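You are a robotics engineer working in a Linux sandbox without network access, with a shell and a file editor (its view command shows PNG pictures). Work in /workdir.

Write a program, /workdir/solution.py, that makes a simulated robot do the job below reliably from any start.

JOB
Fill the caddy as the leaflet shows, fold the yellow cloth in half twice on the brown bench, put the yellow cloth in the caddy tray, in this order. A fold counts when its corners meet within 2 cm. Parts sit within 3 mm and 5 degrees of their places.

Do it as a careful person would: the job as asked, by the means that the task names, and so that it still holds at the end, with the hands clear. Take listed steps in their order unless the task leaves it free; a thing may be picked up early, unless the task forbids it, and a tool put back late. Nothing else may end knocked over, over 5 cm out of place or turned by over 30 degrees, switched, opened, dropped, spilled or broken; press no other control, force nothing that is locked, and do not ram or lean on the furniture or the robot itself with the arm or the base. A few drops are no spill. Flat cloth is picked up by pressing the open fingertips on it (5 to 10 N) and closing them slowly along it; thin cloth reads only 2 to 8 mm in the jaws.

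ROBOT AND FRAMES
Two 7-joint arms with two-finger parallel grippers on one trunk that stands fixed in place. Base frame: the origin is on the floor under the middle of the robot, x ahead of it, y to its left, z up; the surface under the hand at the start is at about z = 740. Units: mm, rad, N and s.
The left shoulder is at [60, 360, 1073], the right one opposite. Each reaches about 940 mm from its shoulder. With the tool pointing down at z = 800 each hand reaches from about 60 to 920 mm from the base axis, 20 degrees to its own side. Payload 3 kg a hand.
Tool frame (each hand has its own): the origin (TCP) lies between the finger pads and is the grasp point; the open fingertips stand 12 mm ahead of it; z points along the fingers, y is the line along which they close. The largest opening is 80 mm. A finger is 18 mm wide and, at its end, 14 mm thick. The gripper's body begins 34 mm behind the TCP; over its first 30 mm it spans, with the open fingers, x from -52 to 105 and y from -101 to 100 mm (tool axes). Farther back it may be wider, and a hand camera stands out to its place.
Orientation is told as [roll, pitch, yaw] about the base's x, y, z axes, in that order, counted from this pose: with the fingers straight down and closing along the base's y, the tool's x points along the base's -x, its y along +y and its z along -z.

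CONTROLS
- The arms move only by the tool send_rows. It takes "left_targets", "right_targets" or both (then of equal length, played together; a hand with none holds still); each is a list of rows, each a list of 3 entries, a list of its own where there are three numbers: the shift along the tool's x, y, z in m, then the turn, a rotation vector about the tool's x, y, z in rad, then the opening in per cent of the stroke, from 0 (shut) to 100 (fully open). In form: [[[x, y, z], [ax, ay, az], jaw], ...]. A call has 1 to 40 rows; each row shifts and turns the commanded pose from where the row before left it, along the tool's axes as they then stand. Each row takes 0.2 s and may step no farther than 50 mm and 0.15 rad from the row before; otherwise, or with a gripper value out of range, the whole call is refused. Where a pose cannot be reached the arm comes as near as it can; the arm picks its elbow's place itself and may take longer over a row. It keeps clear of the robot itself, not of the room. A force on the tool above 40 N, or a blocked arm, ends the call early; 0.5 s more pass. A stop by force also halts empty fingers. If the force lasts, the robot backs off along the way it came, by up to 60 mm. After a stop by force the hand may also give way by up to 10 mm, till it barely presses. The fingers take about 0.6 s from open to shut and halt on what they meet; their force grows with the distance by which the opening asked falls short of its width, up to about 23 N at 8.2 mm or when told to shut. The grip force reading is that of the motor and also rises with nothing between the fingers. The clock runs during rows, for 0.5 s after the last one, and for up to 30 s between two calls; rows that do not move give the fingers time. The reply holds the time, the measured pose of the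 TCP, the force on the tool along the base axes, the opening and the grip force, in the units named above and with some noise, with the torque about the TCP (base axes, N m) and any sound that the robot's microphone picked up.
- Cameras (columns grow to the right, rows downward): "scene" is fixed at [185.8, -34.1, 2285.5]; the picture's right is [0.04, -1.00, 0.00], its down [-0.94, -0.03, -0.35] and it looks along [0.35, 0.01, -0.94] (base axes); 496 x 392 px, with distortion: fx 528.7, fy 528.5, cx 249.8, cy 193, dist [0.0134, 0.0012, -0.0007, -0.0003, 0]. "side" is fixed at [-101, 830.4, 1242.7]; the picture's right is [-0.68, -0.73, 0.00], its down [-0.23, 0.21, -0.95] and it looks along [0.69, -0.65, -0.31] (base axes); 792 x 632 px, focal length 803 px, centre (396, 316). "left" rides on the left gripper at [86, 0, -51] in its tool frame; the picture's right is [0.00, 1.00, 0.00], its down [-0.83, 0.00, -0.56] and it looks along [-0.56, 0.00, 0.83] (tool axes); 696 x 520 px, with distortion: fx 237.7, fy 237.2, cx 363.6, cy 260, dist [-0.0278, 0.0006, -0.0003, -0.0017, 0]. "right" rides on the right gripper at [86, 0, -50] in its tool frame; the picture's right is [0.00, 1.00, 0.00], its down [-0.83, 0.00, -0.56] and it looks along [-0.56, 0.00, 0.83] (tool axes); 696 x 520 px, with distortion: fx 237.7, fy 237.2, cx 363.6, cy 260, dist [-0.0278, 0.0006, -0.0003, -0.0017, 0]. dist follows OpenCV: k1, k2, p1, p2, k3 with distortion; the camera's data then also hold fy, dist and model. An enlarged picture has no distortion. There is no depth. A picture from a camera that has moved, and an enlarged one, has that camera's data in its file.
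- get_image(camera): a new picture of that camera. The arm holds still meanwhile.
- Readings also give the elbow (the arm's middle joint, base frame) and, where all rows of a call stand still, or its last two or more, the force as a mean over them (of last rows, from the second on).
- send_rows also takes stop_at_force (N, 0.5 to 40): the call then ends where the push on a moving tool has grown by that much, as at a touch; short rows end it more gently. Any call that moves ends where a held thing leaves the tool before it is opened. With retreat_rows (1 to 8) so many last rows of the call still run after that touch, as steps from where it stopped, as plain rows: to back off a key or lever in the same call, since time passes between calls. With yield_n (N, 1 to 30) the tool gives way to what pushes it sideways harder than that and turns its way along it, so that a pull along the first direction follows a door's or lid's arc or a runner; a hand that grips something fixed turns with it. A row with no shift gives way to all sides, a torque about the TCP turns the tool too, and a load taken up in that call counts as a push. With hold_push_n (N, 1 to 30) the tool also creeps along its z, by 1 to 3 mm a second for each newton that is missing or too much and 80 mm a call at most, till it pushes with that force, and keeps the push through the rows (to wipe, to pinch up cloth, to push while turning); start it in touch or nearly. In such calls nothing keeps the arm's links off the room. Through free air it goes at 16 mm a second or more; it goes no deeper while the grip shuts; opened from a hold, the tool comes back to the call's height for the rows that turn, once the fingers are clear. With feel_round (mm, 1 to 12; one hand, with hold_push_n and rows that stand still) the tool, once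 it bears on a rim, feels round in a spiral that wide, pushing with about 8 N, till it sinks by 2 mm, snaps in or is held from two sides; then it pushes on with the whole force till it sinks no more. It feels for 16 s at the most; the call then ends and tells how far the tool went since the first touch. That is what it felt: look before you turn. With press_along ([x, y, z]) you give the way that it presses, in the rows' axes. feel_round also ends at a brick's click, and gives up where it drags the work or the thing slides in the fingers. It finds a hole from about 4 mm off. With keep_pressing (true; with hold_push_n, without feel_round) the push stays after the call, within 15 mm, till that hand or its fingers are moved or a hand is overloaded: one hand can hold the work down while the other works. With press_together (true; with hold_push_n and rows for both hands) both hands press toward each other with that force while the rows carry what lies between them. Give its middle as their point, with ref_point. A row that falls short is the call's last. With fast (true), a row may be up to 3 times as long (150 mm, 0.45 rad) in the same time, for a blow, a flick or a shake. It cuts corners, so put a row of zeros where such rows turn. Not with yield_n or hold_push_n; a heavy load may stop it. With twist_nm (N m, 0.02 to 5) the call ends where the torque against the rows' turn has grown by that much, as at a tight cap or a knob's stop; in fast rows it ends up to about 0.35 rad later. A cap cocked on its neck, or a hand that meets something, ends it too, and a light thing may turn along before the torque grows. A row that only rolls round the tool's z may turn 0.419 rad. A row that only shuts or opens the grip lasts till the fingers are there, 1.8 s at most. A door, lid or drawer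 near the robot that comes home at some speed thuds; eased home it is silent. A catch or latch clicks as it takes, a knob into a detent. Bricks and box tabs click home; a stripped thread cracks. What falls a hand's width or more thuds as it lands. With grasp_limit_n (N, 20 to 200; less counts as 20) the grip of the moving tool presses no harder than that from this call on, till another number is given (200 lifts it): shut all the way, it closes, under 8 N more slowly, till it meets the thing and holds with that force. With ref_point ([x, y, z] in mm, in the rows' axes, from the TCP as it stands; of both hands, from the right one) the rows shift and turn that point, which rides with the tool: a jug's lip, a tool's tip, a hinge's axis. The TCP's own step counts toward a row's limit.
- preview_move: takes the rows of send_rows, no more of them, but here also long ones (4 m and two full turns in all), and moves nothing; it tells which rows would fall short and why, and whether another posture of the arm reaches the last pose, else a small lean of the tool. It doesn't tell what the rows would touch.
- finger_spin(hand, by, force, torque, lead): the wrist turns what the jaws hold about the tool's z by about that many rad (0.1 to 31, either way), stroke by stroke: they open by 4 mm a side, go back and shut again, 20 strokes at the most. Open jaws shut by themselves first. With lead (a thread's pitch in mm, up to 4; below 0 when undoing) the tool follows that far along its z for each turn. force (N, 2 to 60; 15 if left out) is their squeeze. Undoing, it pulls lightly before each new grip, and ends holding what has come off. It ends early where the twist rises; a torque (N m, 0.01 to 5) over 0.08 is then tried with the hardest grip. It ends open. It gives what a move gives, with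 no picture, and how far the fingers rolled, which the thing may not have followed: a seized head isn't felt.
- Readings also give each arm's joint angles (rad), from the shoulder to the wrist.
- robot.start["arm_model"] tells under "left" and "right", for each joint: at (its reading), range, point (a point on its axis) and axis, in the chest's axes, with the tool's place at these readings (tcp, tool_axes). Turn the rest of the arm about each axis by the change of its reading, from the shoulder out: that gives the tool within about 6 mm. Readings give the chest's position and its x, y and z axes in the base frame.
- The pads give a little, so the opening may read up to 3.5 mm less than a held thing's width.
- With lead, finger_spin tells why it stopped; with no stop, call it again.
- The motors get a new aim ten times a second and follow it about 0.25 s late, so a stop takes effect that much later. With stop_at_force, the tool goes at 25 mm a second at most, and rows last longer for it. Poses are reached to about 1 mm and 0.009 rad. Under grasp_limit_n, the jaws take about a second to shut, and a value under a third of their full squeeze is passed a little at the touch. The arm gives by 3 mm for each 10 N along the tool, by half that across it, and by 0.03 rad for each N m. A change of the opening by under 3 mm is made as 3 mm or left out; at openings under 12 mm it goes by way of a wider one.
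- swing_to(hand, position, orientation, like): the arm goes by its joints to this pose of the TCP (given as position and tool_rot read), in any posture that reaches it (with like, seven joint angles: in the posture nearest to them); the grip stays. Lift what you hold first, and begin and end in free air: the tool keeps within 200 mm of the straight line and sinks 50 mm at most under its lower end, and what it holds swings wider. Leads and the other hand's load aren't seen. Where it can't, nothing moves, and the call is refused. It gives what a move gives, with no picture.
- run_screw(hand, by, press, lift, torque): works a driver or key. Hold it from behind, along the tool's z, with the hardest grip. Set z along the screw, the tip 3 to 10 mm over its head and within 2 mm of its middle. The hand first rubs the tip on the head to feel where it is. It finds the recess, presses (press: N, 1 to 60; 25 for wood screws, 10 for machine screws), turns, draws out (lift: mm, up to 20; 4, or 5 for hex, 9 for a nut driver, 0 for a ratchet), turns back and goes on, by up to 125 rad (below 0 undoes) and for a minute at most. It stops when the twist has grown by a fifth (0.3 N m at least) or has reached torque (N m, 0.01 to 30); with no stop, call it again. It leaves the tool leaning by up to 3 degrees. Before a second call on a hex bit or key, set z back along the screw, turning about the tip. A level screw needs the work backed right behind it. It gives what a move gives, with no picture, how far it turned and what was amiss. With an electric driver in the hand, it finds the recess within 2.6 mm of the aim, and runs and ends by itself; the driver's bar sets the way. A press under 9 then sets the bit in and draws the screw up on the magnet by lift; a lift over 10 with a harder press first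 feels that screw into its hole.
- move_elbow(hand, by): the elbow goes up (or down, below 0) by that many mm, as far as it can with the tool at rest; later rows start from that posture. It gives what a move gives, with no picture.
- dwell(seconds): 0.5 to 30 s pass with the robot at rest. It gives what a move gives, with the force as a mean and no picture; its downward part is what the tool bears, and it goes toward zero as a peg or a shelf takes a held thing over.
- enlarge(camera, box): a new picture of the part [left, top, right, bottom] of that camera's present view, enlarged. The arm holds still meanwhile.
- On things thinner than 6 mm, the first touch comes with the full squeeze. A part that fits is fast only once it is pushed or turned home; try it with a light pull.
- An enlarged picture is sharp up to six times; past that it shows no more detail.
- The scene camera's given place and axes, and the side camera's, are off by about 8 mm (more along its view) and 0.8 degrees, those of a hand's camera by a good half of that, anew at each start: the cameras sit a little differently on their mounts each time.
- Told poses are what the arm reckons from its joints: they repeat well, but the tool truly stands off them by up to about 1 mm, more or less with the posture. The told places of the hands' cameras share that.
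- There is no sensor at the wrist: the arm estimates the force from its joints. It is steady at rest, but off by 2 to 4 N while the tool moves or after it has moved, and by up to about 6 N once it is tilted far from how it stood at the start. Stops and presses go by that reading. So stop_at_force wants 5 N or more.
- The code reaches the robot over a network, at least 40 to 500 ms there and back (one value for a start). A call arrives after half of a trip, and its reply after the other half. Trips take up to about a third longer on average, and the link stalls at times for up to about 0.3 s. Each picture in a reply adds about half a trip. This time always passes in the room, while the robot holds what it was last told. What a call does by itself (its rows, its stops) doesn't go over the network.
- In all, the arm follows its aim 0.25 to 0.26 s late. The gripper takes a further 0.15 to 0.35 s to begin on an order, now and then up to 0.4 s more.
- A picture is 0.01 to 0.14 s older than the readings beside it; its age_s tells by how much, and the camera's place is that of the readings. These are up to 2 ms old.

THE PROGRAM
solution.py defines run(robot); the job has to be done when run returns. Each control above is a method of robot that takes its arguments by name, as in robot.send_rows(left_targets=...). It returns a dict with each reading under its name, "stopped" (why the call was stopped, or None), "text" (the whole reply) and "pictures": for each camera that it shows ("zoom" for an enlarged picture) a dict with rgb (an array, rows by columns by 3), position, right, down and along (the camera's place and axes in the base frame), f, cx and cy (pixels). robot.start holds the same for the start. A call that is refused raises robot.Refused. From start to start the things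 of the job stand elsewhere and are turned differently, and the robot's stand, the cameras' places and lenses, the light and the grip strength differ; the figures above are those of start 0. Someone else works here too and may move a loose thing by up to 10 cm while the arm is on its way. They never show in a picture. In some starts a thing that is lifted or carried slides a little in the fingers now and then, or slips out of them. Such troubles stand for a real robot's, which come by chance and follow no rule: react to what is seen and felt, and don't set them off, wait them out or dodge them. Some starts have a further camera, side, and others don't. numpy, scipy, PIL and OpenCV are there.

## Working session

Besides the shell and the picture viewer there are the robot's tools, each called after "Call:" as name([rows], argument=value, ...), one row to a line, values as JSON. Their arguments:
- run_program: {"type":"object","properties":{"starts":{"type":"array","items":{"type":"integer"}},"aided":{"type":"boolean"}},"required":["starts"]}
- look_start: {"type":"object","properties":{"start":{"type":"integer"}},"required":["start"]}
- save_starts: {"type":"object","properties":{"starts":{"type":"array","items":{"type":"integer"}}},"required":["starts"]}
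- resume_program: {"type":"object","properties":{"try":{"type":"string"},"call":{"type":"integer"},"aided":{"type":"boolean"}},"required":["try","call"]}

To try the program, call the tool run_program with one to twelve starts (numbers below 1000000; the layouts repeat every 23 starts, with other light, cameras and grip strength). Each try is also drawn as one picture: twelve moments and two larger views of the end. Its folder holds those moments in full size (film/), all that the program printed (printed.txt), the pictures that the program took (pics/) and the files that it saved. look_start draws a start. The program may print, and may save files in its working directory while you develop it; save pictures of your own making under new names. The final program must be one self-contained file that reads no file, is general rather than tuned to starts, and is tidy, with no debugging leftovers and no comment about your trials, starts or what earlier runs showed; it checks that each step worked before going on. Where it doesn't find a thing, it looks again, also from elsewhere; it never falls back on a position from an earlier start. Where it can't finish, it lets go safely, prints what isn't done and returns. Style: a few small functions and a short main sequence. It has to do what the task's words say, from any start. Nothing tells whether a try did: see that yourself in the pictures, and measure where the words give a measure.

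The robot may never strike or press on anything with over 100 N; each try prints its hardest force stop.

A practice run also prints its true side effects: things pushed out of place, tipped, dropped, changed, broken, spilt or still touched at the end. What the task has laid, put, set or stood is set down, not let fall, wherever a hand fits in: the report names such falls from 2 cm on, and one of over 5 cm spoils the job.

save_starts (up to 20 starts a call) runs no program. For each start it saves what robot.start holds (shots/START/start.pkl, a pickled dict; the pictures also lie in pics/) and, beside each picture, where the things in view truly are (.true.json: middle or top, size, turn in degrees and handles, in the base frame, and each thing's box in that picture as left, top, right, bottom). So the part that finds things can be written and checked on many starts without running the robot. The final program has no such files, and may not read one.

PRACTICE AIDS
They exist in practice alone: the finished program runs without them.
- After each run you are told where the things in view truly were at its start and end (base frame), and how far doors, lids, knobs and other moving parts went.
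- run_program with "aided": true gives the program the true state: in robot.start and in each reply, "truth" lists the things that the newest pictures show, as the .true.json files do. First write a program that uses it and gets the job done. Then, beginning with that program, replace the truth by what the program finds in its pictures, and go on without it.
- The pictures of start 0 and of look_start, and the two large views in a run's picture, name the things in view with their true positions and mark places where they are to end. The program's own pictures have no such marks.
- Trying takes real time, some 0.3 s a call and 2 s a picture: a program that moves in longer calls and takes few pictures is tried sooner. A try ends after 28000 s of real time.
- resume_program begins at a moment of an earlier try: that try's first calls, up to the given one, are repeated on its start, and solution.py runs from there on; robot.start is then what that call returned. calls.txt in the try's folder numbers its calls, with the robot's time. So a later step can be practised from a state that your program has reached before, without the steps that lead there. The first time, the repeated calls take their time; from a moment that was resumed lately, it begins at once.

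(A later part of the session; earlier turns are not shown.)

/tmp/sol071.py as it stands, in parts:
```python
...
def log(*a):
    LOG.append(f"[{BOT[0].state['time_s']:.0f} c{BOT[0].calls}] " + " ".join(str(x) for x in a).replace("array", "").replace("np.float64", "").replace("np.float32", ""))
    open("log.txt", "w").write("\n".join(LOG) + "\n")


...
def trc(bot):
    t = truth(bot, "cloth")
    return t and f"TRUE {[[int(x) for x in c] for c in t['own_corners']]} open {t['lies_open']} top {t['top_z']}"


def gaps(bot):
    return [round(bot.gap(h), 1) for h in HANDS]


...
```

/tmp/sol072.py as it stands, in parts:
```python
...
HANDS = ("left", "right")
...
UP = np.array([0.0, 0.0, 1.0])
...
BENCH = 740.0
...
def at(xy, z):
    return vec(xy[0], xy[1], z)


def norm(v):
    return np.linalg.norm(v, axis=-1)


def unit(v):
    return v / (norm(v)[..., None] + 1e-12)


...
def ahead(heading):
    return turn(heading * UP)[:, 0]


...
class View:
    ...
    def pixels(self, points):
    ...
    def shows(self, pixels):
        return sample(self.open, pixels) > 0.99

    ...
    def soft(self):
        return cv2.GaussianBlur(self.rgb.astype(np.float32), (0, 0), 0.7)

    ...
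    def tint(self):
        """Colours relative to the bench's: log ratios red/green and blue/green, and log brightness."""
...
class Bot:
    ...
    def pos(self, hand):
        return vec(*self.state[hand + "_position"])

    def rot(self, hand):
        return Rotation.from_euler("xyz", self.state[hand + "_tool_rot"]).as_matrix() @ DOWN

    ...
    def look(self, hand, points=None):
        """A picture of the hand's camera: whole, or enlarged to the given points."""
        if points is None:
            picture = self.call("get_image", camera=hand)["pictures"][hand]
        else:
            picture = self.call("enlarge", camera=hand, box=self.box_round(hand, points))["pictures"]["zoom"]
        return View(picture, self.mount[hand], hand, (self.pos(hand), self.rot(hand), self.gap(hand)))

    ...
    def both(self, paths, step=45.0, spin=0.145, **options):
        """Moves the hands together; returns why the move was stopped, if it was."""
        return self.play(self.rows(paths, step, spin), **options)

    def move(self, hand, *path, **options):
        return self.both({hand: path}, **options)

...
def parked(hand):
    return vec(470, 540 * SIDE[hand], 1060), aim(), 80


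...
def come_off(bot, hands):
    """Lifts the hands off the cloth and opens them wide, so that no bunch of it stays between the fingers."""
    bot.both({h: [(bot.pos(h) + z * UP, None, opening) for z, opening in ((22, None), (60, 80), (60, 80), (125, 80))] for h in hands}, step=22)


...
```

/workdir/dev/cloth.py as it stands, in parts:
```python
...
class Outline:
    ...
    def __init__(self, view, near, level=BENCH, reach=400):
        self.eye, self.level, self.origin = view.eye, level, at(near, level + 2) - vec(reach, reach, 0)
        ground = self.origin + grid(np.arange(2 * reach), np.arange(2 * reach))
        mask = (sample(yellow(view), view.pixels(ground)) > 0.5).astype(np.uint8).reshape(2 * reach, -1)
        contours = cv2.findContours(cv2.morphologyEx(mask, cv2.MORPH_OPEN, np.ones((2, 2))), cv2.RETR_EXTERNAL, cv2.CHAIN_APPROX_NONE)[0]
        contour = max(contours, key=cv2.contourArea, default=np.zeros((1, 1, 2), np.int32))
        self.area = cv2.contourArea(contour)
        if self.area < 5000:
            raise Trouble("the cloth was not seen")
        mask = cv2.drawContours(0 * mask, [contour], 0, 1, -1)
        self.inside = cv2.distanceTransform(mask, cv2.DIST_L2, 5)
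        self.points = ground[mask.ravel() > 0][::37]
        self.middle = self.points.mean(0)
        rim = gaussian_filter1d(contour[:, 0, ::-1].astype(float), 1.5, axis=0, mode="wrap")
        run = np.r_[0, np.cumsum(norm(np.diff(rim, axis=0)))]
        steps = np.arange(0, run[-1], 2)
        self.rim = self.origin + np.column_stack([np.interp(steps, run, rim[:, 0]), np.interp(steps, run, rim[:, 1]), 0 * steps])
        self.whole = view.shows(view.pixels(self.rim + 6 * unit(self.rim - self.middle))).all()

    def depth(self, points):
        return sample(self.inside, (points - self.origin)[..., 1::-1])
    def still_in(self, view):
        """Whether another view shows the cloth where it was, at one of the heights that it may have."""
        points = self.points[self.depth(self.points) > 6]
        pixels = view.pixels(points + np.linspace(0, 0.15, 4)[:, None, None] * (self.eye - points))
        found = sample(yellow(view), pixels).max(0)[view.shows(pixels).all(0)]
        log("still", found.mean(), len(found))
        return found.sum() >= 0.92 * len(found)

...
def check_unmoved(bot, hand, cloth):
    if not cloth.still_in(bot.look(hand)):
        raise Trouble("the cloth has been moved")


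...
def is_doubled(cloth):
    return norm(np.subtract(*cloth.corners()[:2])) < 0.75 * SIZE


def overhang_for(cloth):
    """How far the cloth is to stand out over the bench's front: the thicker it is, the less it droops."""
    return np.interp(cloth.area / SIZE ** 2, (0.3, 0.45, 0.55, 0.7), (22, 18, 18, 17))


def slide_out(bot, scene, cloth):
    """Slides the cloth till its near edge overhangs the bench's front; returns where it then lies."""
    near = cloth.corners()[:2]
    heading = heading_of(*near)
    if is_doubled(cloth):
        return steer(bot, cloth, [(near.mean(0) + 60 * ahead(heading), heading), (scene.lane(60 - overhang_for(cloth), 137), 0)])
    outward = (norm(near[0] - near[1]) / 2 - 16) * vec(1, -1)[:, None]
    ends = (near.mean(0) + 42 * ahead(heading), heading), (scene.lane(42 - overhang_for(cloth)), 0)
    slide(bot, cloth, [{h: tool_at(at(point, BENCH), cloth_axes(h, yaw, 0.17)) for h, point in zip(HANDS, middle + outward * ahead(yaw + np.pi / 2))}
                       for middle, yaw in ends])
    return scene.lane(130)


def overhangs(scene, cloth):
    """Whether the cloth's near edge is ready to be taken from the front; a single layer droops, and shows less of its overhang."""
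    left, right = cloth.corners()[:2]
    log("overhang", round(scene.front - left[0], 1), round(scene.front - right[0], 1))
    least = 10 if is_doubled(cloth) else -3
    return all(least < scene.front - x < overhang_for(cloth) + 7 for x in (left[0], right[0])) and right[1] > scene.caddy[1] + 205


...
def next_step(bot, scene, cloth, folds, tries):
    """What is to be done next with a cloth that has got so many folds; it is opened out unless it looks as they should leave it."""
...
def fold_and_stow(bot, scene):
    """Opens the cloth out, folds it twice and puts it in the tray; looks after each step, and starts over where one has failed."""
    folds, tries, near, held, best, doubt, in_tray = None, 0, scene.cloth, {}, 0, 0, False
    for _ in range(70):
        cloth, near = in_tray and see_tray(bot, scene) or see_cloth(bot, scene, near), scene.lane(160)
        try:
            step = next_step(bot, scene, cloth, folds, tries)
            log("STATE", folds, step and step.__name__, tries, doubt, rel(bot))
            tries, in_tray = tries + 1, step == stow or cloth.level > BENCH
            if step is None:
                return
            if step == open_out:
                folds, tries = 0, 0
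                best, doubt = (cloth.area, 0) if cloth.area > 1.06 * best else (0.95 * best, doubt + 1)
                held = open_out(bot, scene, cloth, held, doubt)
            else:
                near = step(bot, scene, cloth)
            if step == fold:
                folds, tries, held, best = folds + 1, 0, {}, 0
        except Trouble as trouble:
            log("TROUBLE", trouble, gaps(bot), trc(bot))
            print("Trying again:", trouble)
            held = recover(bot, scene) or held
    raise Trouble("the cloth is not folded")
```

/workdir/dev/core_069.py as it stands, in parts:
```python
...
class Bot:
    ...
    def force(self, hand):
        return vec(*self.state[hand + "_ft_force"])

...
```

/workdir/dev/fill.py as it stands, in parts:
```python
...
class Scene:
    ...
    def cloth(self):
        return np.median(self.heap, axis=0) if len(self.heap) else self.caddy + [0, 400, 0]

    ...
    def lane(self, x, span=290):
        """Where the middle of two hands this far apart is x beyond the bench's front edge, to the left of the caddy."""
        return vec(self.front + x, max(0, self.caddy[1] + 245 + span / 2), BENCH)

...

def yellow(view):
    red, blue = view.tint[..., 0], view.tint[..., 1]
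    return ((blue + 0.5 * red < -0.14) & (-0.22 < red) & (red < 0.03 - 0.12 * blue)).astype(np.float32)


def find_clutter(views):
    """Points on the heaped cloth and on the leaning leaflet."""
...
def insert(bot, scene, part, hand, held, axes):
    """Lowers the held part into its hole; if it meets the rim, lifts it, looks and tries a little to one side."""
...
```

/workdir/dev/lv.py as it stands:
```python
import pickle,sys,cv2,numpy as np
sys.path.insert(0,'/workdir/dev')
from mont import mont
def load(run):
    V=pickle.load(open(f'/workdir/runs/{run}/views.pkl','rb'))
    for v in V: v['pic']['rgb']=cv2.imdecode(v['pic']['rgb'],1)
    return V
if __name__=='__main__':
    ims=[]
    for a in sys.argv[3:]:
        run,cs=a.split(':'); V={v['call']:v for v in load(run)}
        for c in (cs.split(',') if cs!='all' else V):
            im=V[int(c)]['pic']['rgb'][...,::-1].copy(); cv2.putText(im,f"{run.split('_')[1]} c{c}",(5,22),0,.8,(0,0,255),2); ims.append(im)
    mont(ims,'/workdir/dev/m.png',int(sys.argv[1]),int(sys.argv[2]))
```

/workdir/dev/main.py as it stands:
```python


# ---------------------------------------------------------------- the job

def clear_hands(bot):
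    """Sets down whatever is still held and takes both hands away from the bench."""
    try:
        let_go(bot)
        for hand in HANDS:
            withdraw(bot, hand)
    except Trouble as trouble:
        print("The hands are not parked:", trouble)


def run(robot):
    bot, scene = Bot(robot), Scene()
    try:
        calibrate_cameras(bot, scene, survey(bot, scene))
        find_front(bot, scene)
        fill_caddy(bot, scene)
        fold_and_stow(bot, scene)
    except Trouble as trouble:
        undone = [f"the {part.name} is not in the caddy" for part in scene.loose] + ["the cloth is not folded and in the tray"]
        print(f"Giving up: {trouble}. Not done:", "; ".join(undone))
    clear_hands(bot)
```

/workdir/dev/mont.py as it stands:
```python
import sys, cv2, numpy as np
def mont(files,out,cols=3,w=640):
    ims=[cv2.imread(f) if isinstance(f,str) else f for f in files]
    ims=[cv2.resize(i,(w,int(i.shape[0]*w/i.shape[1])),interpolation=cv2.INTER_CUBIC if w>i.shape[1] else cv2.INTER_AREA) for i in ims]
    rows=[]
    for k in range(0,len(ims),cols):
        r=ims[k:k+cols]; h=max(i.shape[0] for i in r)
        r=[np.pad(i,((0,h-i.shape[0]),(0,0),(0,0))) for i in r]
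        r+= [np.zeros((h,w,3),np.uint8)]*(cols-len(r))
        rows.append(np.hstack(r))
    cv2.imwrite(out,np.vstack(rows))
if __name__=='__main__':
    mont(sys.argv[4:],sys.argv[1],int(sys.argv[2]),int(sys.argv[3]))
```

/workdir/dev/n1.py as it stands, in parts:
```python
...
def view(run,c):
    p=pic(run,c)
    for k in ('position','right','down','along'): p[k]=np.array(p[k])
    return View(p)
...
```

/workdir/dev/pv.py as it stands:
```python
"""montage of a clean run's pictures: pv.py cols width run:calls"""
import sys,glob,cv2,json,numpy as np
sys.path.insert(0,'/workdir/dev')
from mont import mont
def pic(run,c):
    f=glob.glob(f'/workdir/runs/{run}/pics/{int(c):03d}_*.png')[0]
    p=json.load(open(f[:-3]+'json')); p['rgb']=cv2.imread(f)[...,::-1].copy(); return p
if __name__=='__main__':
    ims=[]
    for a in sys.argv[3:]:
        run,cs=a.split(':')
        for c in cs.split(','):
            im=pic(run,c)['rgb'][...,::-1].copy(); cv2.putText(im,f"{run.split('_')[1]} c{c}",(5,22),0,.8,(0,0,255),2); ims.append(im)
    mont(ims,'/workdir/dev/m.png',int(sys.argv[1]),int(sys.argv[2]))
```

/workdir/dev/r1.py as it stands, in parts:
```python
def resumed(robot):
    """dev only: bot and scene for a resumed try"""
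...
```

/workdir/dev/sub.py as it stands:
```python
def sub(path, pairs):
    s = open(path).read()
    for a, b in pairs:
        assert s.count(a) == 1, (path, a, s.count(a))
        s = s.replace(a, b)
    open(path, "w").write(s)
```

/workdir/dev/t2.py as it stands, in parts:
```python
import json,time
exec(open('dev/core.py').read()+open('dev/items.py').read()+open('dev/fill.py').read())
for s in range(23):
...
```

```bash
cd /workdir; cat > /tmp/ap.py <<'EOF'
import sys; sys.path.insert(0,'dev')
from sub import sub
sub('dev/fill.py',[
('''def yellow(view):
    red, blue = view.tint[..., 0], view.tint[..., 1]
    return ((blue + 0.5 * red < -0.14) & (-0.22 < red) & (red < 0.03 - 0.12 * blue)).astype(np.float32)
''','''def yellow(view):
    """One where the view shows the cloth's colour, or the pale yellow that glare makes of it."""
    red, blue = view.tint[..., 0], view.tint[..., 1]
    glaring = (view.soft[..., :2].min(-1) > 241) & (blue < 0.05)
    return (glaring | (blue + 0.5 * red < -0.14) & (-0.27 < red) & (red < 0.03 - 0.12 * blue) & (view.soft[..., 0] > 0.95 * view.soft[..., 1])).astype(np.float32)
'''.replace(" & (-0.27 < red) & (red < 0.03 - 0.12 * blue) & (view.soft[..., 0] > 0.95 * view.soft[..., 1])"," & (-0.22 < red) & (red < 0.03 - 0.12 * blue)")),
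])
sub('dev/cloth.py',[
('''        self.whole = view.shows(view.pixels(self.rim + 6 * unit(self.rim - self.middle))).all()
''','''        self.whole = view.shows(view.pixels(self.rim + 6 * unit(self.rim - self.middle))).all()
        self.steady = False
'''),
('''    if not cloth.still_in(bot.look(hand)):
''','''    """Stops the step if the cloth no longer lies as it was seen, unless two looks from above have just agreed on that."""
    if not cloth.steady and not cloth.still_in(bot.look(hand)):
'''),
('''    """Slides the cloth till its near edge overhangs the bench's front; returns where it then lies."""
''','''    """Slides the cloth till its near edge overhangs the bench's front; returns where it then lies.

    A single layer that already hangs over is drawn back instead, as its droop hides how far."""
'''),
('''    ends = (near.mean(0) + 42 * ahead(heading), heading), (scene.lane(42 - overhang_for(cloth)), 0)
''','''    overhang = overhang_for(cloth) if cloth.rim[:, 0].min() > scene.front - 9 else -25
    ends = (near.mean(0) + 42 * ahead(heading), heading), (scene.lane(42 - overhang), 0)
'''),
('least = 10 if is_doubled(cloth) else -3','least = 10 if is_doubled(cloth) else 6'),
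('''    folds, tries, near, held, best, doubt, in_tray = None, 0, scene.cloth, {}, 0, 0, False
''','''    folds, tries, near, held, best, doubt, in_tray, last = None, 0, scene.cloth, {}, 0, 0, False, np.zeros(3)
'''),
('''        try:
            step = next_step(''','''        cloth.steady, last = norm(cloth.middle - last) < 1.5, cloth.middle
        try:
            step = next_step('''),
])
EOF
python /tmp/ap.py; grep -n "def yellow" -A5 dev/fill.py; grep -v "send_rows$\|get_image$\|enlarge$\|preview_move$\|swing_to$" runs/072_start121/calls.txt runs/072_start125/calls.txt | head; python dev/pv.py 5 360 072_start121:209,231,246,266,285 072_start125:218,239,257,278,297
```

```text
66:def yellow(view):
67-    """One where the view shows the cloth's colour, or the pale yellow that glare makes of it."""
68-    red, blue = view.tint[..., 0], view.tint[..., 1]
69-    glaring = (view.soft[..., :2].min(-1) > 241) & (blue < 0.05)
70-    return (glaring | (blue + 0.5 * red < -0.14) & (-0.22 < red) & (red < 0.03 - 0.12 * blue)).astype(np.float32)
71-
```

View /workdir/dev/m.png

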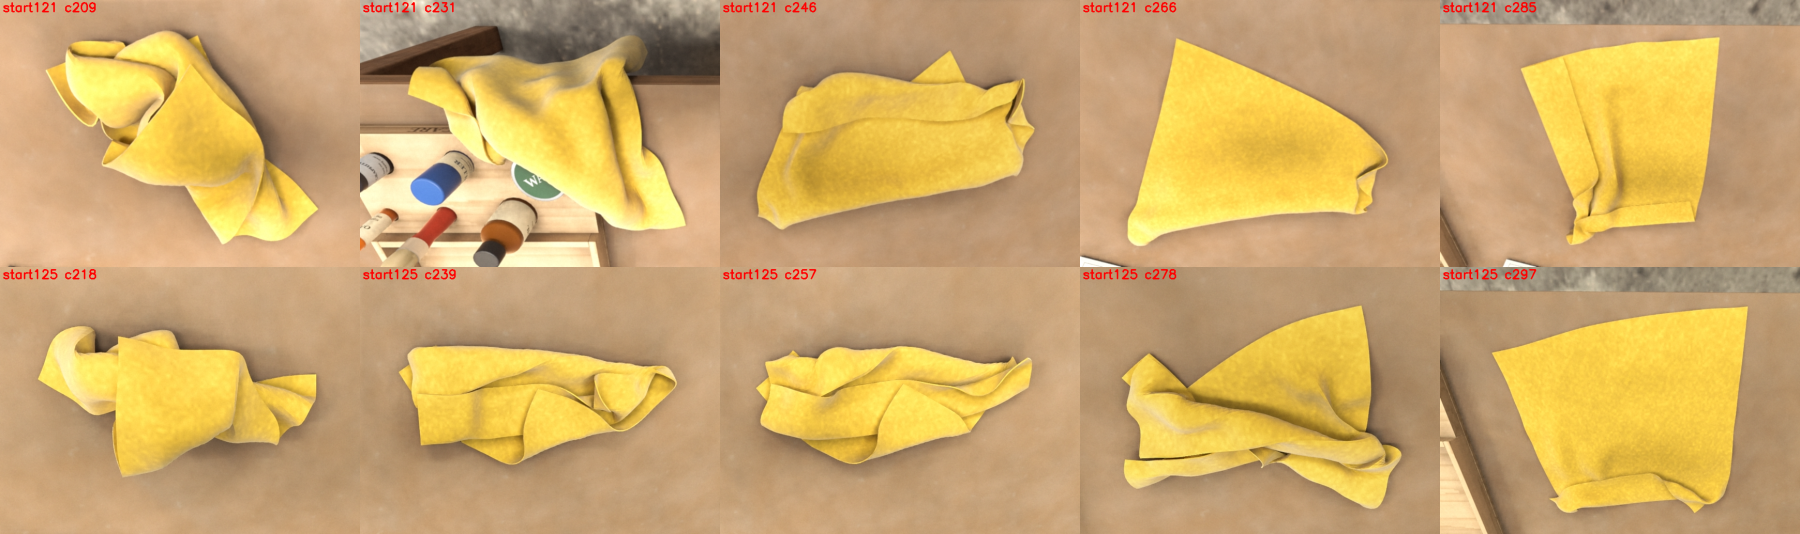

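```bash
cd /workdir; awk '{printf "%s:%s:%s ", $1,$2,substr($4,1,2)} ' runs/072_start121/calls.txt | tr ' ' '\n' | sed -n '178,222p' | tr '\n' ' '; echo; ls runs/072_start121/pics | grep png | sed 's/.png//' | awk -F_ '$1>200 && $1<250' | tr '\n' ' '; ls runs/072_start121/film; cat dev/r1.py dev/m1.py dev/c20.py
```

```text
178:253.3:se 179:253.3:ge 180:253.6:en 181:253.8:pr 182:257.1:se 183:257.2:ge 184:258.8:se 185:262.9:se 186:264.1:se 187:268.4:se 188:273.1:se 189:275.6:se 190:280.7:se 191:281.9:se 192:283.0:se 193:285.0:se 194:289.4:se 195:293.1:se 196:293.2:ge 197:295.7:se 198:295.7:ge 199:295.9:en 200:296.5:pr 201:301.0:se 202:301.1:ge 203:302.9:se 204:313.1:se 205:314.7:se 206:323.3:se 207:324.9:se 208:326.8:se 209:332.1:se 210:335.9:se 211:335.9:ge 212:336.1:en 213:336.4:pr 214:341.3:se 215:341.3:ge 216:342.9:se 217:346.8:se 218:353.4:se 219:354.5:se 220:358.6:se 221:361.4:se 222:364.0:se 
203_right 208_left 209_zoom 212_left 227_left 230_left 231_zoom 234_right 245_left 246_zoom 249_left 00_0s.png
01_22s.png
02_64s.png
03_89s.png
04_118s.png
05_176s.png
06_233s.png
07_332s.png
08_421s.png
09_530s.png
10_733s.png
11_778s.png


def resumed(robot):
    """dev only: bot and scene for a resumed try"""
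    bot, scene = Bot(robot), Scene()
    bot.mount = {h: vec(*m) for h, m in MOUNT.items()}
    scene.caddy = vec(730, CADDY_Y, BLOCK)
    scene.front = 520.0
    scene.seated = list(PARTS)
    return bot, scene


MOUNT = {'left': [0.04, 3.11, -10.11, 0, 0, 0], 'right': [-1.03, 5.37, 2.69, 0, 0, 0]}
CADDY_Y = -370


def run(robot):
    bot, scene = resumed(robot)
    def shots(tag):
        bot.look("left"); bot.look("right")
        log(tag, gaps(bot), bot.pos("left"), bot.pos("right"), trc(bot))
    span = bot.pos("left")[1] - bot.pos("right")[1]
    shots("laid")
    bot.both({h: [(None, None, 26)] for h in HANDS})
    shots("open")
    bot.both({h: [(bot.pos(h) + [40, 0, -3], None, 26)] for h in HANDS}, step=14)
    shots("stroke")
    follow(bot, [raised(bot, 140)], within=40)
    shots("raised")
    follow(bot, [raised(bot, 250)], within=40)
    shots("high")
    bot.both({h: [(None, None, 80)] * 3 for h in HANDS})
    shots("wide")
```

```bash
cd /workdir; python dev/pv.py 3 560 072_start121:212,227,234; sh dev/b.sh core items fill cloth r1 m1 c20 dbg; grep -n "def come_off" -A4 dev/cloth.py; cat dev/b.sh
```

```text
2027 solution.py
209:def come_off(bot, hands):
210-    """Lifts the hands off the cloth and opens them wide, so that no bunch of it stays between the fingers."""
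211-    bot.both({h: [(bot.pos(h) + z * UP, None, opening) for z, opening in ((22, None), (60, 80), (60, 80), (125, 80))] for h in hands}, step=22)
212-
213-
cd /workdir; f=""; for n in "$@"; do f="$f dev/$n.py"; done; cat $f > solution.py && python -c "import solution" && wc -l solution.py
```

View /workdir/dev/m.png

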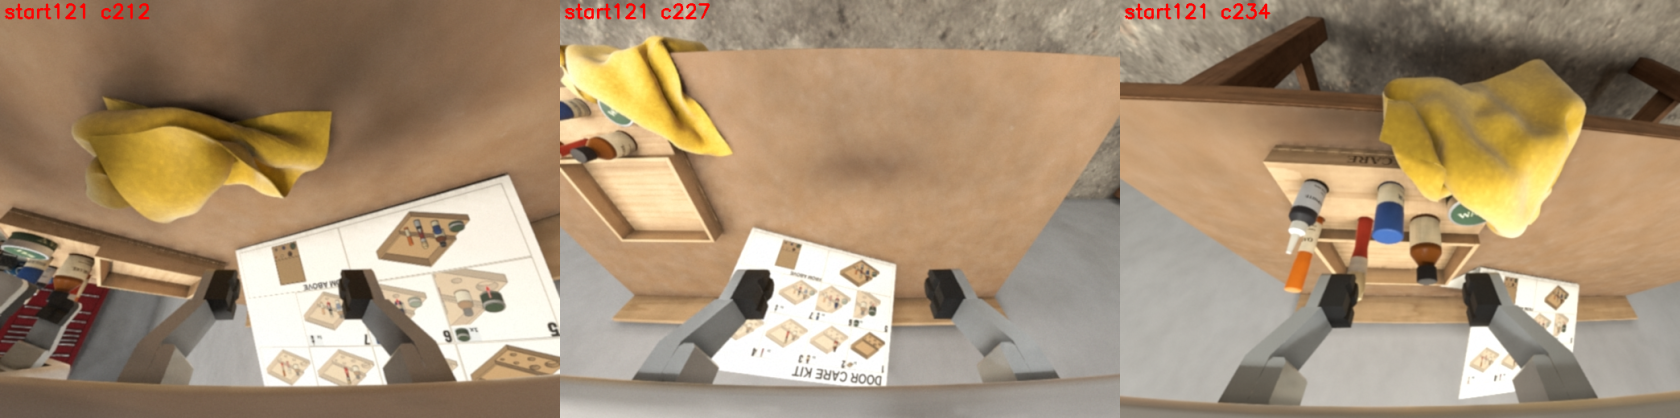

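```bash
cd /workdir; cat > dev/m2.py <<'EOF'


MOUNT = {'left': [0] * 6, 'right': [0] * 6}
CADDY_Y = -470
EOF
cat > dev/c21.py <<'EOF'


def run(robot):
    bot, scene = resumed(robot)
    def shots(tag):
        bot.look("left"); bot.look("right")
        log(tag, gaps(bot), bot.pos("left"), bot.pos("right"), bot.force("right"), trc(bot))
    shots("laid")
    bot.both({h: [(None, None, 26)] for h in HANDS})
    bot.both({h: [(bot.pos(h) + [40, 0, -3], None, 26)] for h in HANDS}, step=14)
    shots("stroke")
    come_off(bot, HANDS)
    shots("off")
    up = at(bot.pos("right"), BENCH + 150)
    bot.move("right", (up, None, 80), (up + 130 * unit(at(parked("right")[0] - up, 0)) + 60 * UP, None, None))
    shots("away")
    bot.move("right", parked("right"))
    shots("parked")
EOF
sh dev/b.sh core items fill cloth r1 m2 c21 dbg
```

```text
2026 solution.py
```

Call:
resume_program(try="072_start121", call=190, aided=true)

```text
start 121: the program ran to its end; ended at 292 s after 17 calls; force stops 0; side effects: ck cloth on the floor; picture: runs/073_start121/film.png
truly, at the start (base frame, mm): door oil bottle middle [808.0, 163.0, 790.0], turned -175.0 degrees; round wax brush middle [721.0, 268.0, 800.0], turned -99.0 degrees; touch-up pen middle [743.0, 44.0, 796.0], turned -94.0 degrees; small wax tin middle [600.0, 220.0, 761.0], turned 156.0 degrees; filler stick middle [685.0, 214.0, 779.0], turned -136.0 degrees; lock graphite puffer middle [667.0, 14.0, 788.0], turned -152.0 degrees; yellow cloth middle [734.0, -77.0, 762.0], its own corners [[687.0, -63.0, 741.0], [690.0, -175.0, 757.0], [680.0, -64.0, 783.0], [820.0, 46.0, 741.0]], 21% lying open; brown bench top [871.0, -150.0, 740.0], turned -90.0 degrees; caddy tray top [790.0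, -470.0, 748.0], turned -90.0 degrees; plywood caddy middle [730.0, -470.0, 762.0], turned -90.0 degrees
truly, at the end (base frame, mm): door oil bottle middle [654.0, -431.0, 798.0], turned 128.0 degrees; round wax brush middle [655.0, -510.0, 808.0], turned 119.0 degrees; touch-up pen middle [654.0, -574.0, 804.0], turned -74.0 degrees; small wax tin middle [596.0, -386.0, 769.0], turned 117.0 degrees; filler stick middle [592.0, -475.0, 787.0], turned 180.0 degrees; lock graphite puffer middle [591.0, -556.0, 796.0], turned -154.0 degrees; yellow cloth middle [460.0, -347.0, 9.0], its own corners [[391.0, -405.0, 9.0], [578.0, -369.0, 1.0], [400.0, -173.0, 8.0], [286.0, -407.0, 1.0]], 54% lying open; brown bench top [871.0, -150.0, 740.0], turned -90.0 degrees; caddy tray top [790.0, -470.0, 748.0], turned -90.0 degrees; leaflet middle [1048.0, -98.0, 873.0], turned -111.0 degrees; plywood caddy middle [730.0, -470.0, 762.0], turned -90.0 degrees
```

```bash
cd /workdir; cut -c1-250 runs/073_start121/log.txt; python dev/lv.py 4 460 073_start121:all
```

```text
[281 c4] laid [3.1, 4.6] [761.9 135.2 766.7] [ 761.7 -131.7  768.2] [0.3 1.1 1.6] TRUE [[635, -74, 741], [804, -116, 756], [585, -31, 741], [785, 152, 741]] open 0.34 top 790.0
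[284 c8] stroke [26.0, 25.6] [800.9 135.4 764.4] [ 802.2 -131.2  765.7] [ 0.  -1.2  0.1] TRUE [[651, -95, 741], [851, -120, 749], [594, -58, 741], [809, 123, 741]] open 0.36 top 787.0
[286 c11] off [79.9, 79.8] [801.3 136.1 889.2] [ 801.8 -131.2  889.2] [ 0.1 -0.2 -1.5] TRUE [[641, -103, 741], [811, -94, 833], [615, -88, 741], [815, 102, 741]] open 0.31 top 892.0
[288 c14] away [79.9, 79.8] [801.2 135.7 889.2] [ 719.9 -232.7  950.6] [ 0.2 -1.1 -0.5] TRUE [[597, -223, 741], [737, -213, 895], [610, -253, 746], [824, -113, 769]] open 0.21 top 952.0
[291 c17] parked [79.9, 79.8] [801.2 135.7 889. ] [ 471.6 -540.2 1063.1] [ 0.5 -0.2 -1.5] TRUE [[391, -405, 9], [578, -369, 1], [400, -173, 8], [286, -407, 1]] open 0.54 top 50.0
[291 c17] real 37
```

View /workdir/dev/m.png

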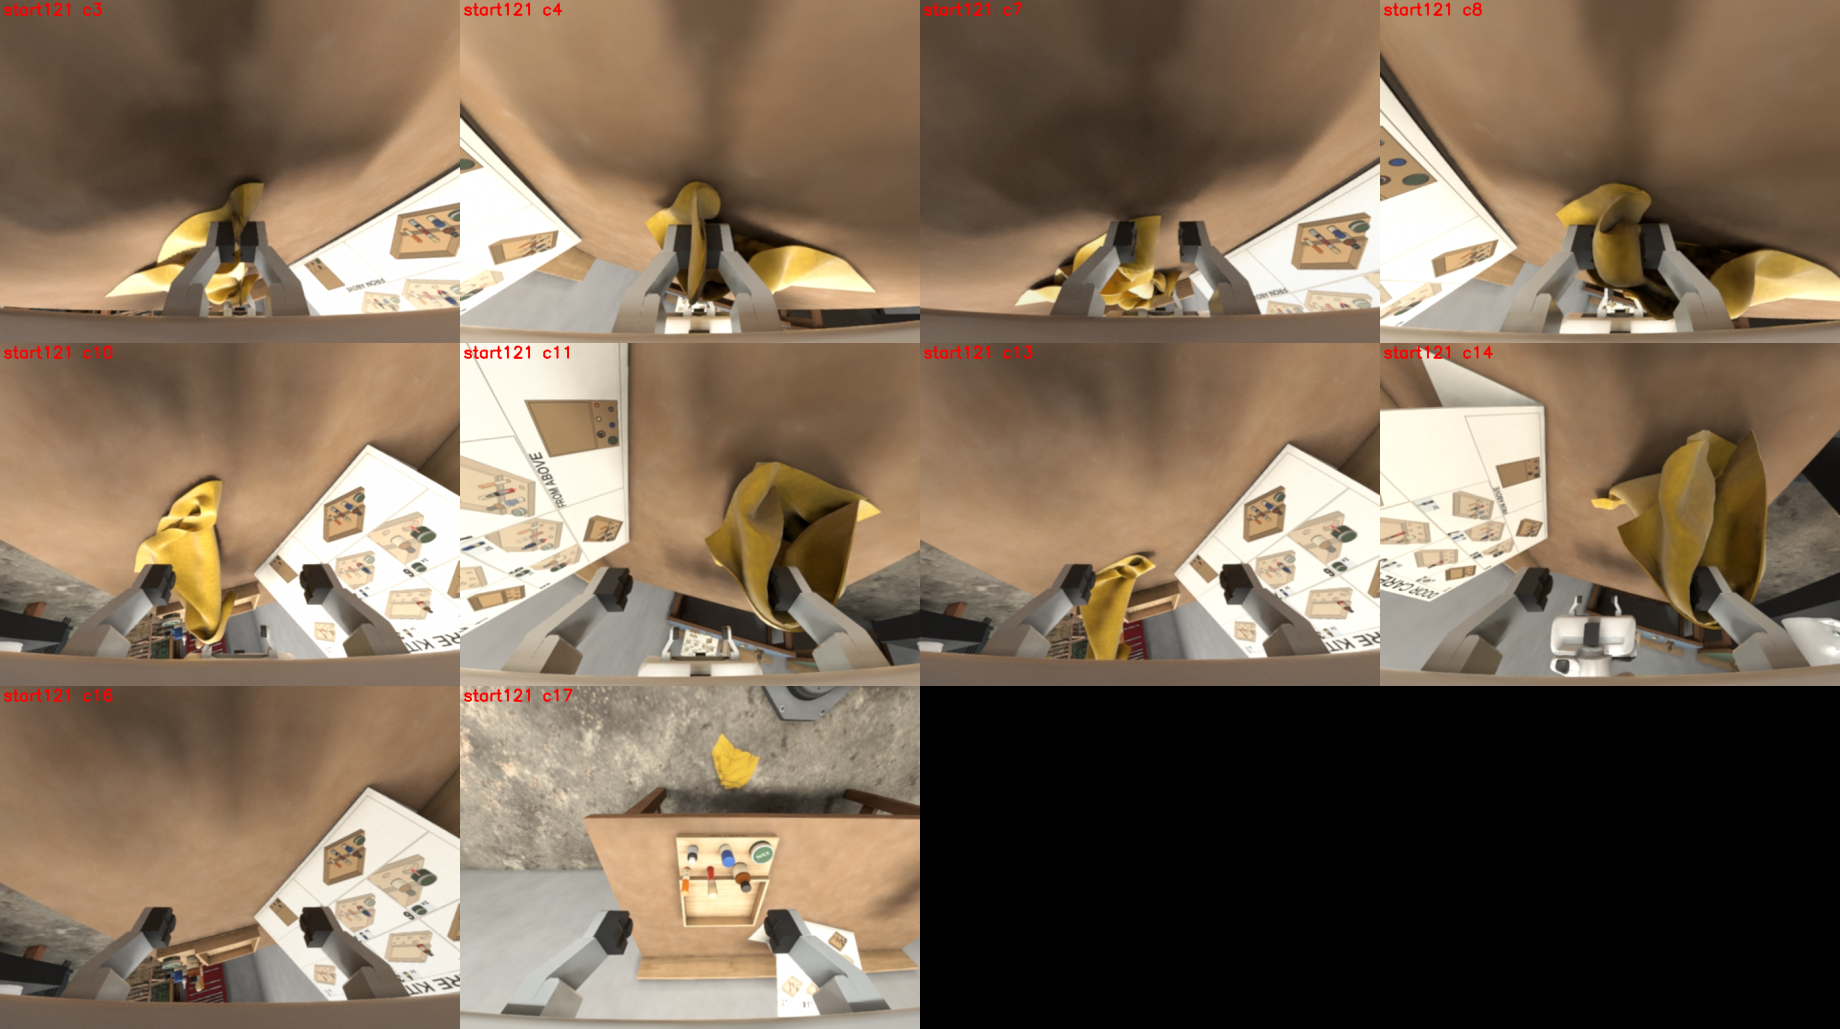

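```bash
cd /workdir; cat > dev/c21.py <<'EOF'


def run(robot):
    bot, scene = resumed(robot)
    def shots(tag, pics=True):
        bot.look("right")
        log(tag, gaps(bot), bot.pos("right"), trc(bot))
    bot.both({h: [(None, None, 26)] for h in HANDS})
    bot.both({h: [(bot.pos(h) + [40, 0, -3], None, 26)] for h in HANDS}, step=14)
    come_off(bot, HANDS)
    shots("off")
    bot.look("right", bot.pos("right") + np.array(list(product((-20, 20), (30, 70), (-40, 30)))) @ bot.rot("right").T)
    for z in (60, 60, 60):
        bot.both({h: [(bot.pos(h) + z * UP, None, None)] for h in HANDS}, step=22)
        shots("up")
    bot.both({h: [(bot.pos(h) - 150 * UP, None, None)] for h in HANDS}, step=22)
    shots("down")
    for k in range(2):
        bot.both({h: [(bot.pos(h) + z * UP, None, None) for z in (50, 50, -40, -40, 50, 50, 0)] for h in HANDS}, step=140, fast=True)
        shots("shaken")
EOF
sh dev/b.sh core items fill cloth r1 m2 c21 dbg
```

```text
2028 solution.py
```

Call:
resume_program(try="072_start121", call=190, aided=true)

```text
start 121: the program ran to its end; ended at 298 s after 19 calls; force stops 0; side effects: ck cloth is still touched; picture: runs/074_start121/film.png
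truly, at the start (base frame, mm): door oil bottle middle [808.0, 163.0, 790.0], turned -175.0 degrees; round wax brush middle [721.0, 268.0, 800.0], turned -99.0 degrees; touch-up pen middle [743.0, 44.0, 796.0], turned -94.0 degrees; small wax tin middle [600.0, 220.0, 761.0], turned 156.0 degrees; filler stick middle [685.0, 214.0, 779.0], turned -136.0 degrees; lock graphite puffer middle [667.0, 14.0, 788.0], turned -152.0 degrees; yellow cloth middle [734.0, -77.0, 762.0], its own corners [[687.0, -63.0, 741.0], [690.0, -175.0, 757.0], [680.0, -64.0, 783.0], [820.0, 46.0, 741.0]], 21% lying open; brown bench top [871.0, -150.0, 740.0], turned -90.0 degrees; caddy tray top [790.0, -470.0, 748.0], turned -90.0 degrees; plywood caddy middle [730.0, -470.0, 762.0], turned -90.0 degrees
truly, at the end (base frame, mm): door oil bottle middle [654.0, -431.0, 798.0], turned 128.0 degrees; round wax brush middle [655.0, -510.0, 808.0], turned 119.0 degrees; touch-up pen middle [654.0, -574.0, 804.0], turned -74.0 degrees; small wax tin middle [596.0, -386.0, 769.0], turned 117.0 degrees; filler stick middle [592.0, -475.0, 787.0], turned 180.0 degrees; lock graphite puffer middle [591.0, -556.0, 796.0], turned -154.0 degrees; yellow cloth middle [770.0, -113.0, 795.0], its own corners [[726.0, -180.0, 741.0], [810.0, -89.0, 860.0], [727.0, -175.0, 743.0], [775.0, -71.0, 741.0]], 19% lying open; brown bench top [871.0, -150.0, 740.0], turned -90.0 degrees; caddy tray top [790.0, -470.0, 748.0], turned -90.0 degrees; leaflet middle [1048.0, -98.0, 873.0], turned -111.0 degrees; plywood caddy middle [730.0, -470.0, 762.0], turned -90.0 degrees
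```

```bash
cd /workdir; cut -c1-250 runs/074_start121/log.txt; python dev/lv.py 4 460 074_start121:all
```

```text
[286 c6] off [79.9, 79.8] [ 801.6 -131.2  890.5] TRUE [[644, -104, 741], [812, -92, 836], [614, -86, 741], [812, 108, 741]] open 0.32 top 895.0
[287 c9] up [79.9, 79.8] [ 802.  -130.5  950.1] TRUE [[679, -170, 741], [813, -102, 890], [700, -184, 754], [832, 34, 741]] open 0.23 top 953.0
[289 c11] up [79.9, 79.8] [ 802.1 -130.6 1009.6] TRUE [[776, -177, 749], [814, -98, 951], [698, -206, 822], [784, 34, 741]] open 0.19 top 1013.0
[291 c13] up [79.9, 79.8] [ 802.2 -130.5 1069.2] TRUE [[740, -170, 810], [814, -103, 1010], [740, -165, 867], [800, -73, 741]] open 0.15 top 1073.0
[293 c15] down [79.9, 79.8] [ 801.6 -130.7  919.6] TRUE [[715, -164, 741], [813, -92, 861], [700, -156, 744], [776, -69, 741]] open 0.18 top 922.0
[295 c17] shaken [79.9, 79.8] [ 802.3 -130.7  919.9] TRUE [[717, -168, 741], [813, -89, 862], [720, -173, 741], [775, -70, 741]] open 0.19 top 921.0
[298 c19] shaken [79.9, 79.8] [ 802.3 -130.9  919.8] TRUE [[726, -180, 741], [811, -91, 860], [727, -175, 743], [775, -71, 741]] open 0.19 top 921.0
[298 c19] real 49
```

View /workdir/dev/m.png

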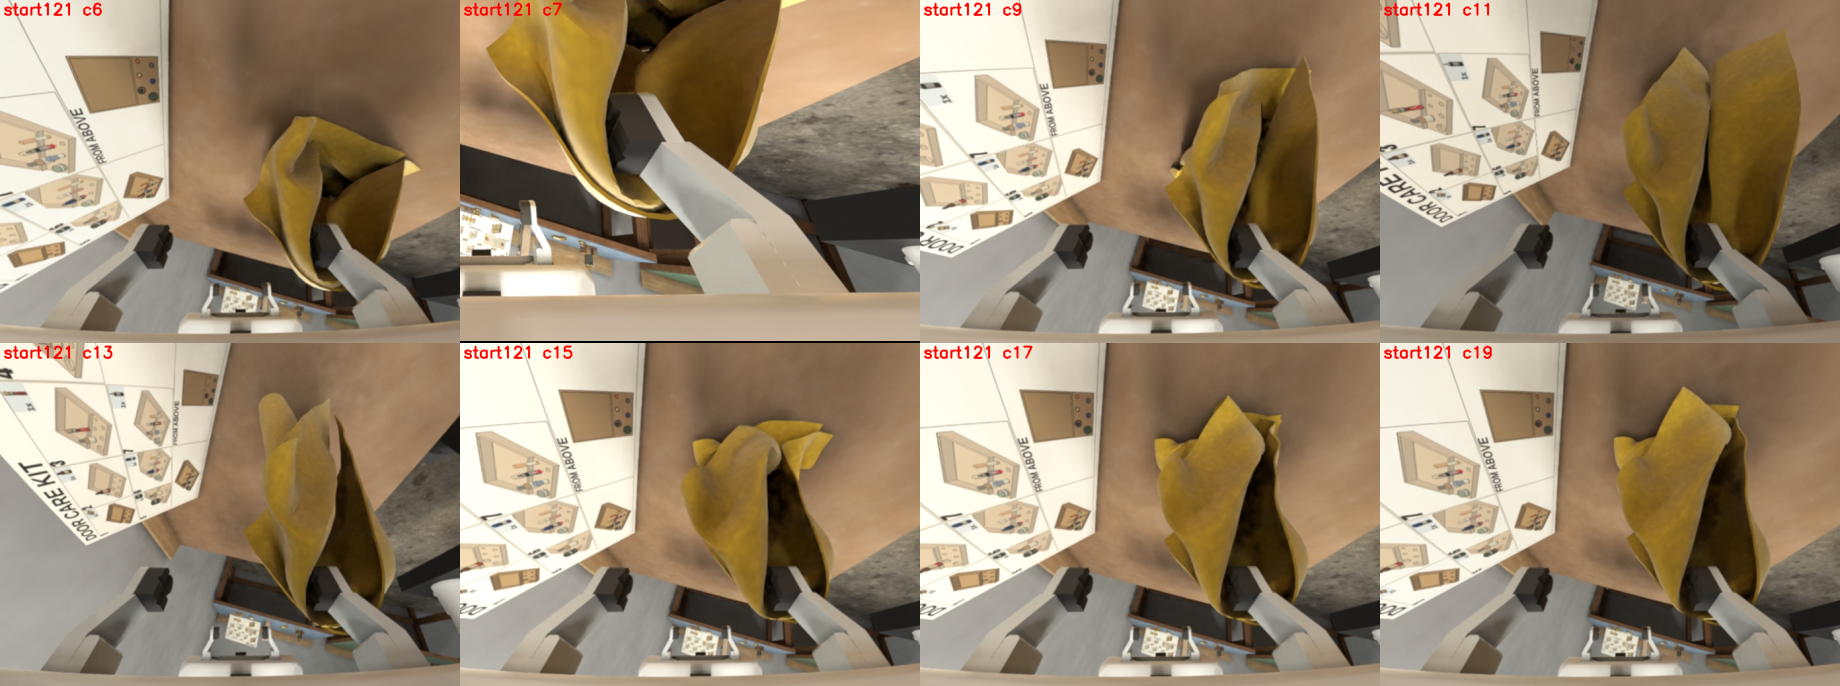

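```bash
cd /workdir; ls dev | head -100; wc -l dev/core.py dev/items.py dev/fill.py dev/cloth.py dev/main.py; cat dev/c21.py; cat dev/b.sh
```

```text
b.sh
ba.py
ba2.py
bundle.pkl
bundle0.pkl
c1.py
c10.py
c11.py
c12.py
c13.py
c14.py
c15.py
c16.py
c17.py
c18.py
c19.py
c2.py
c20.py
c21.py
c3.py
c4.py
c5.py
c6.py
c7.py
c8.py
c9.py
chk.py
cloth.py
cloth_035.py
cloth_051.py
cloth_059.py
cloth_060.py
cloth_063.py
cloth_067.py
cloth_069.py
cloth_071.py
cloth_clip.py
core.py
core_064.py
core_069.py
dbg.py
e1.py
e2.py
e3.py
e4.py
f1.py
f2.py
f3.py
f4.py
f5.py
fill.py
fill_007.py
fill_064.py
fill_065.py
fill_067.py
fill_069.py
fill_071.py
full.py
g1.py
g10.py
g11.py
g12.py
g2.py
g3.py
g4.py
g5.py
g8.py
g9.py
h1.py
h2.pkl
h2.py
h3.pkl
h3.py
h4.py
h5.py
h6.py
h7.py
items.py
items_007.py
items_064.py
items_065.py
k1.py
k2.py
k3.py
k5.py
k6.py
kin.py
last.py
lg.sh
lv.py
m.png
m0.py
m1.py
m2.py
main.py
mk.py
mleft.pkl
mont.py
n1.py
n2.py
  328 dev/core.py
  347 dev/items.py
  617 dev/fill.py
  620 dev/cloth.py
   25 dev/main.py
 1937 total


def run(robot):
    bot, scene = resumed(robot)
    def shots(tag, pics=True):
        bot.look("right")
        log(tag, gaps(bot), bot.pos("right"), trc(bot))
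    bot.both({h: [(None, None, 26)] for h in HANDS})
    bot.both({h: [(bot.pos(h) + [40, 0, -3], None, 26)] for h in HANDS}, step=14)
    come_off(bot, HANDS)
    shots("off")
    bot.look("right", bot.pos("right") + np.array(list(product((-20, 20), (30, 70), (-40, 30)))) @ bot.rot("right").T)
    for z in (60, 60, 60):
        bot.both({h: [(bot.pos(h) + z * UP, None, None)] for h in HANDS}, step=22)
        shots("up")
    bot.both({h: [(bot.pos(h) - 150 * UP, None, None)] for h in HANDS}, step=22)
    shots("down")
    for k in range(2):
        bot.both({h: [(bot.pos(h) + z * UP, None, None) for z in (50, 50, -40, -40, 50, 50, 0)] for h in HANDS}, step=140, fast=True)
        shots("shaken")
cd /workdir; f=""; for n in "$@"; do f="$f dev/$n.py"; done; cat $f > solution.py && python -c "import solution" && wc -l solution.py
```

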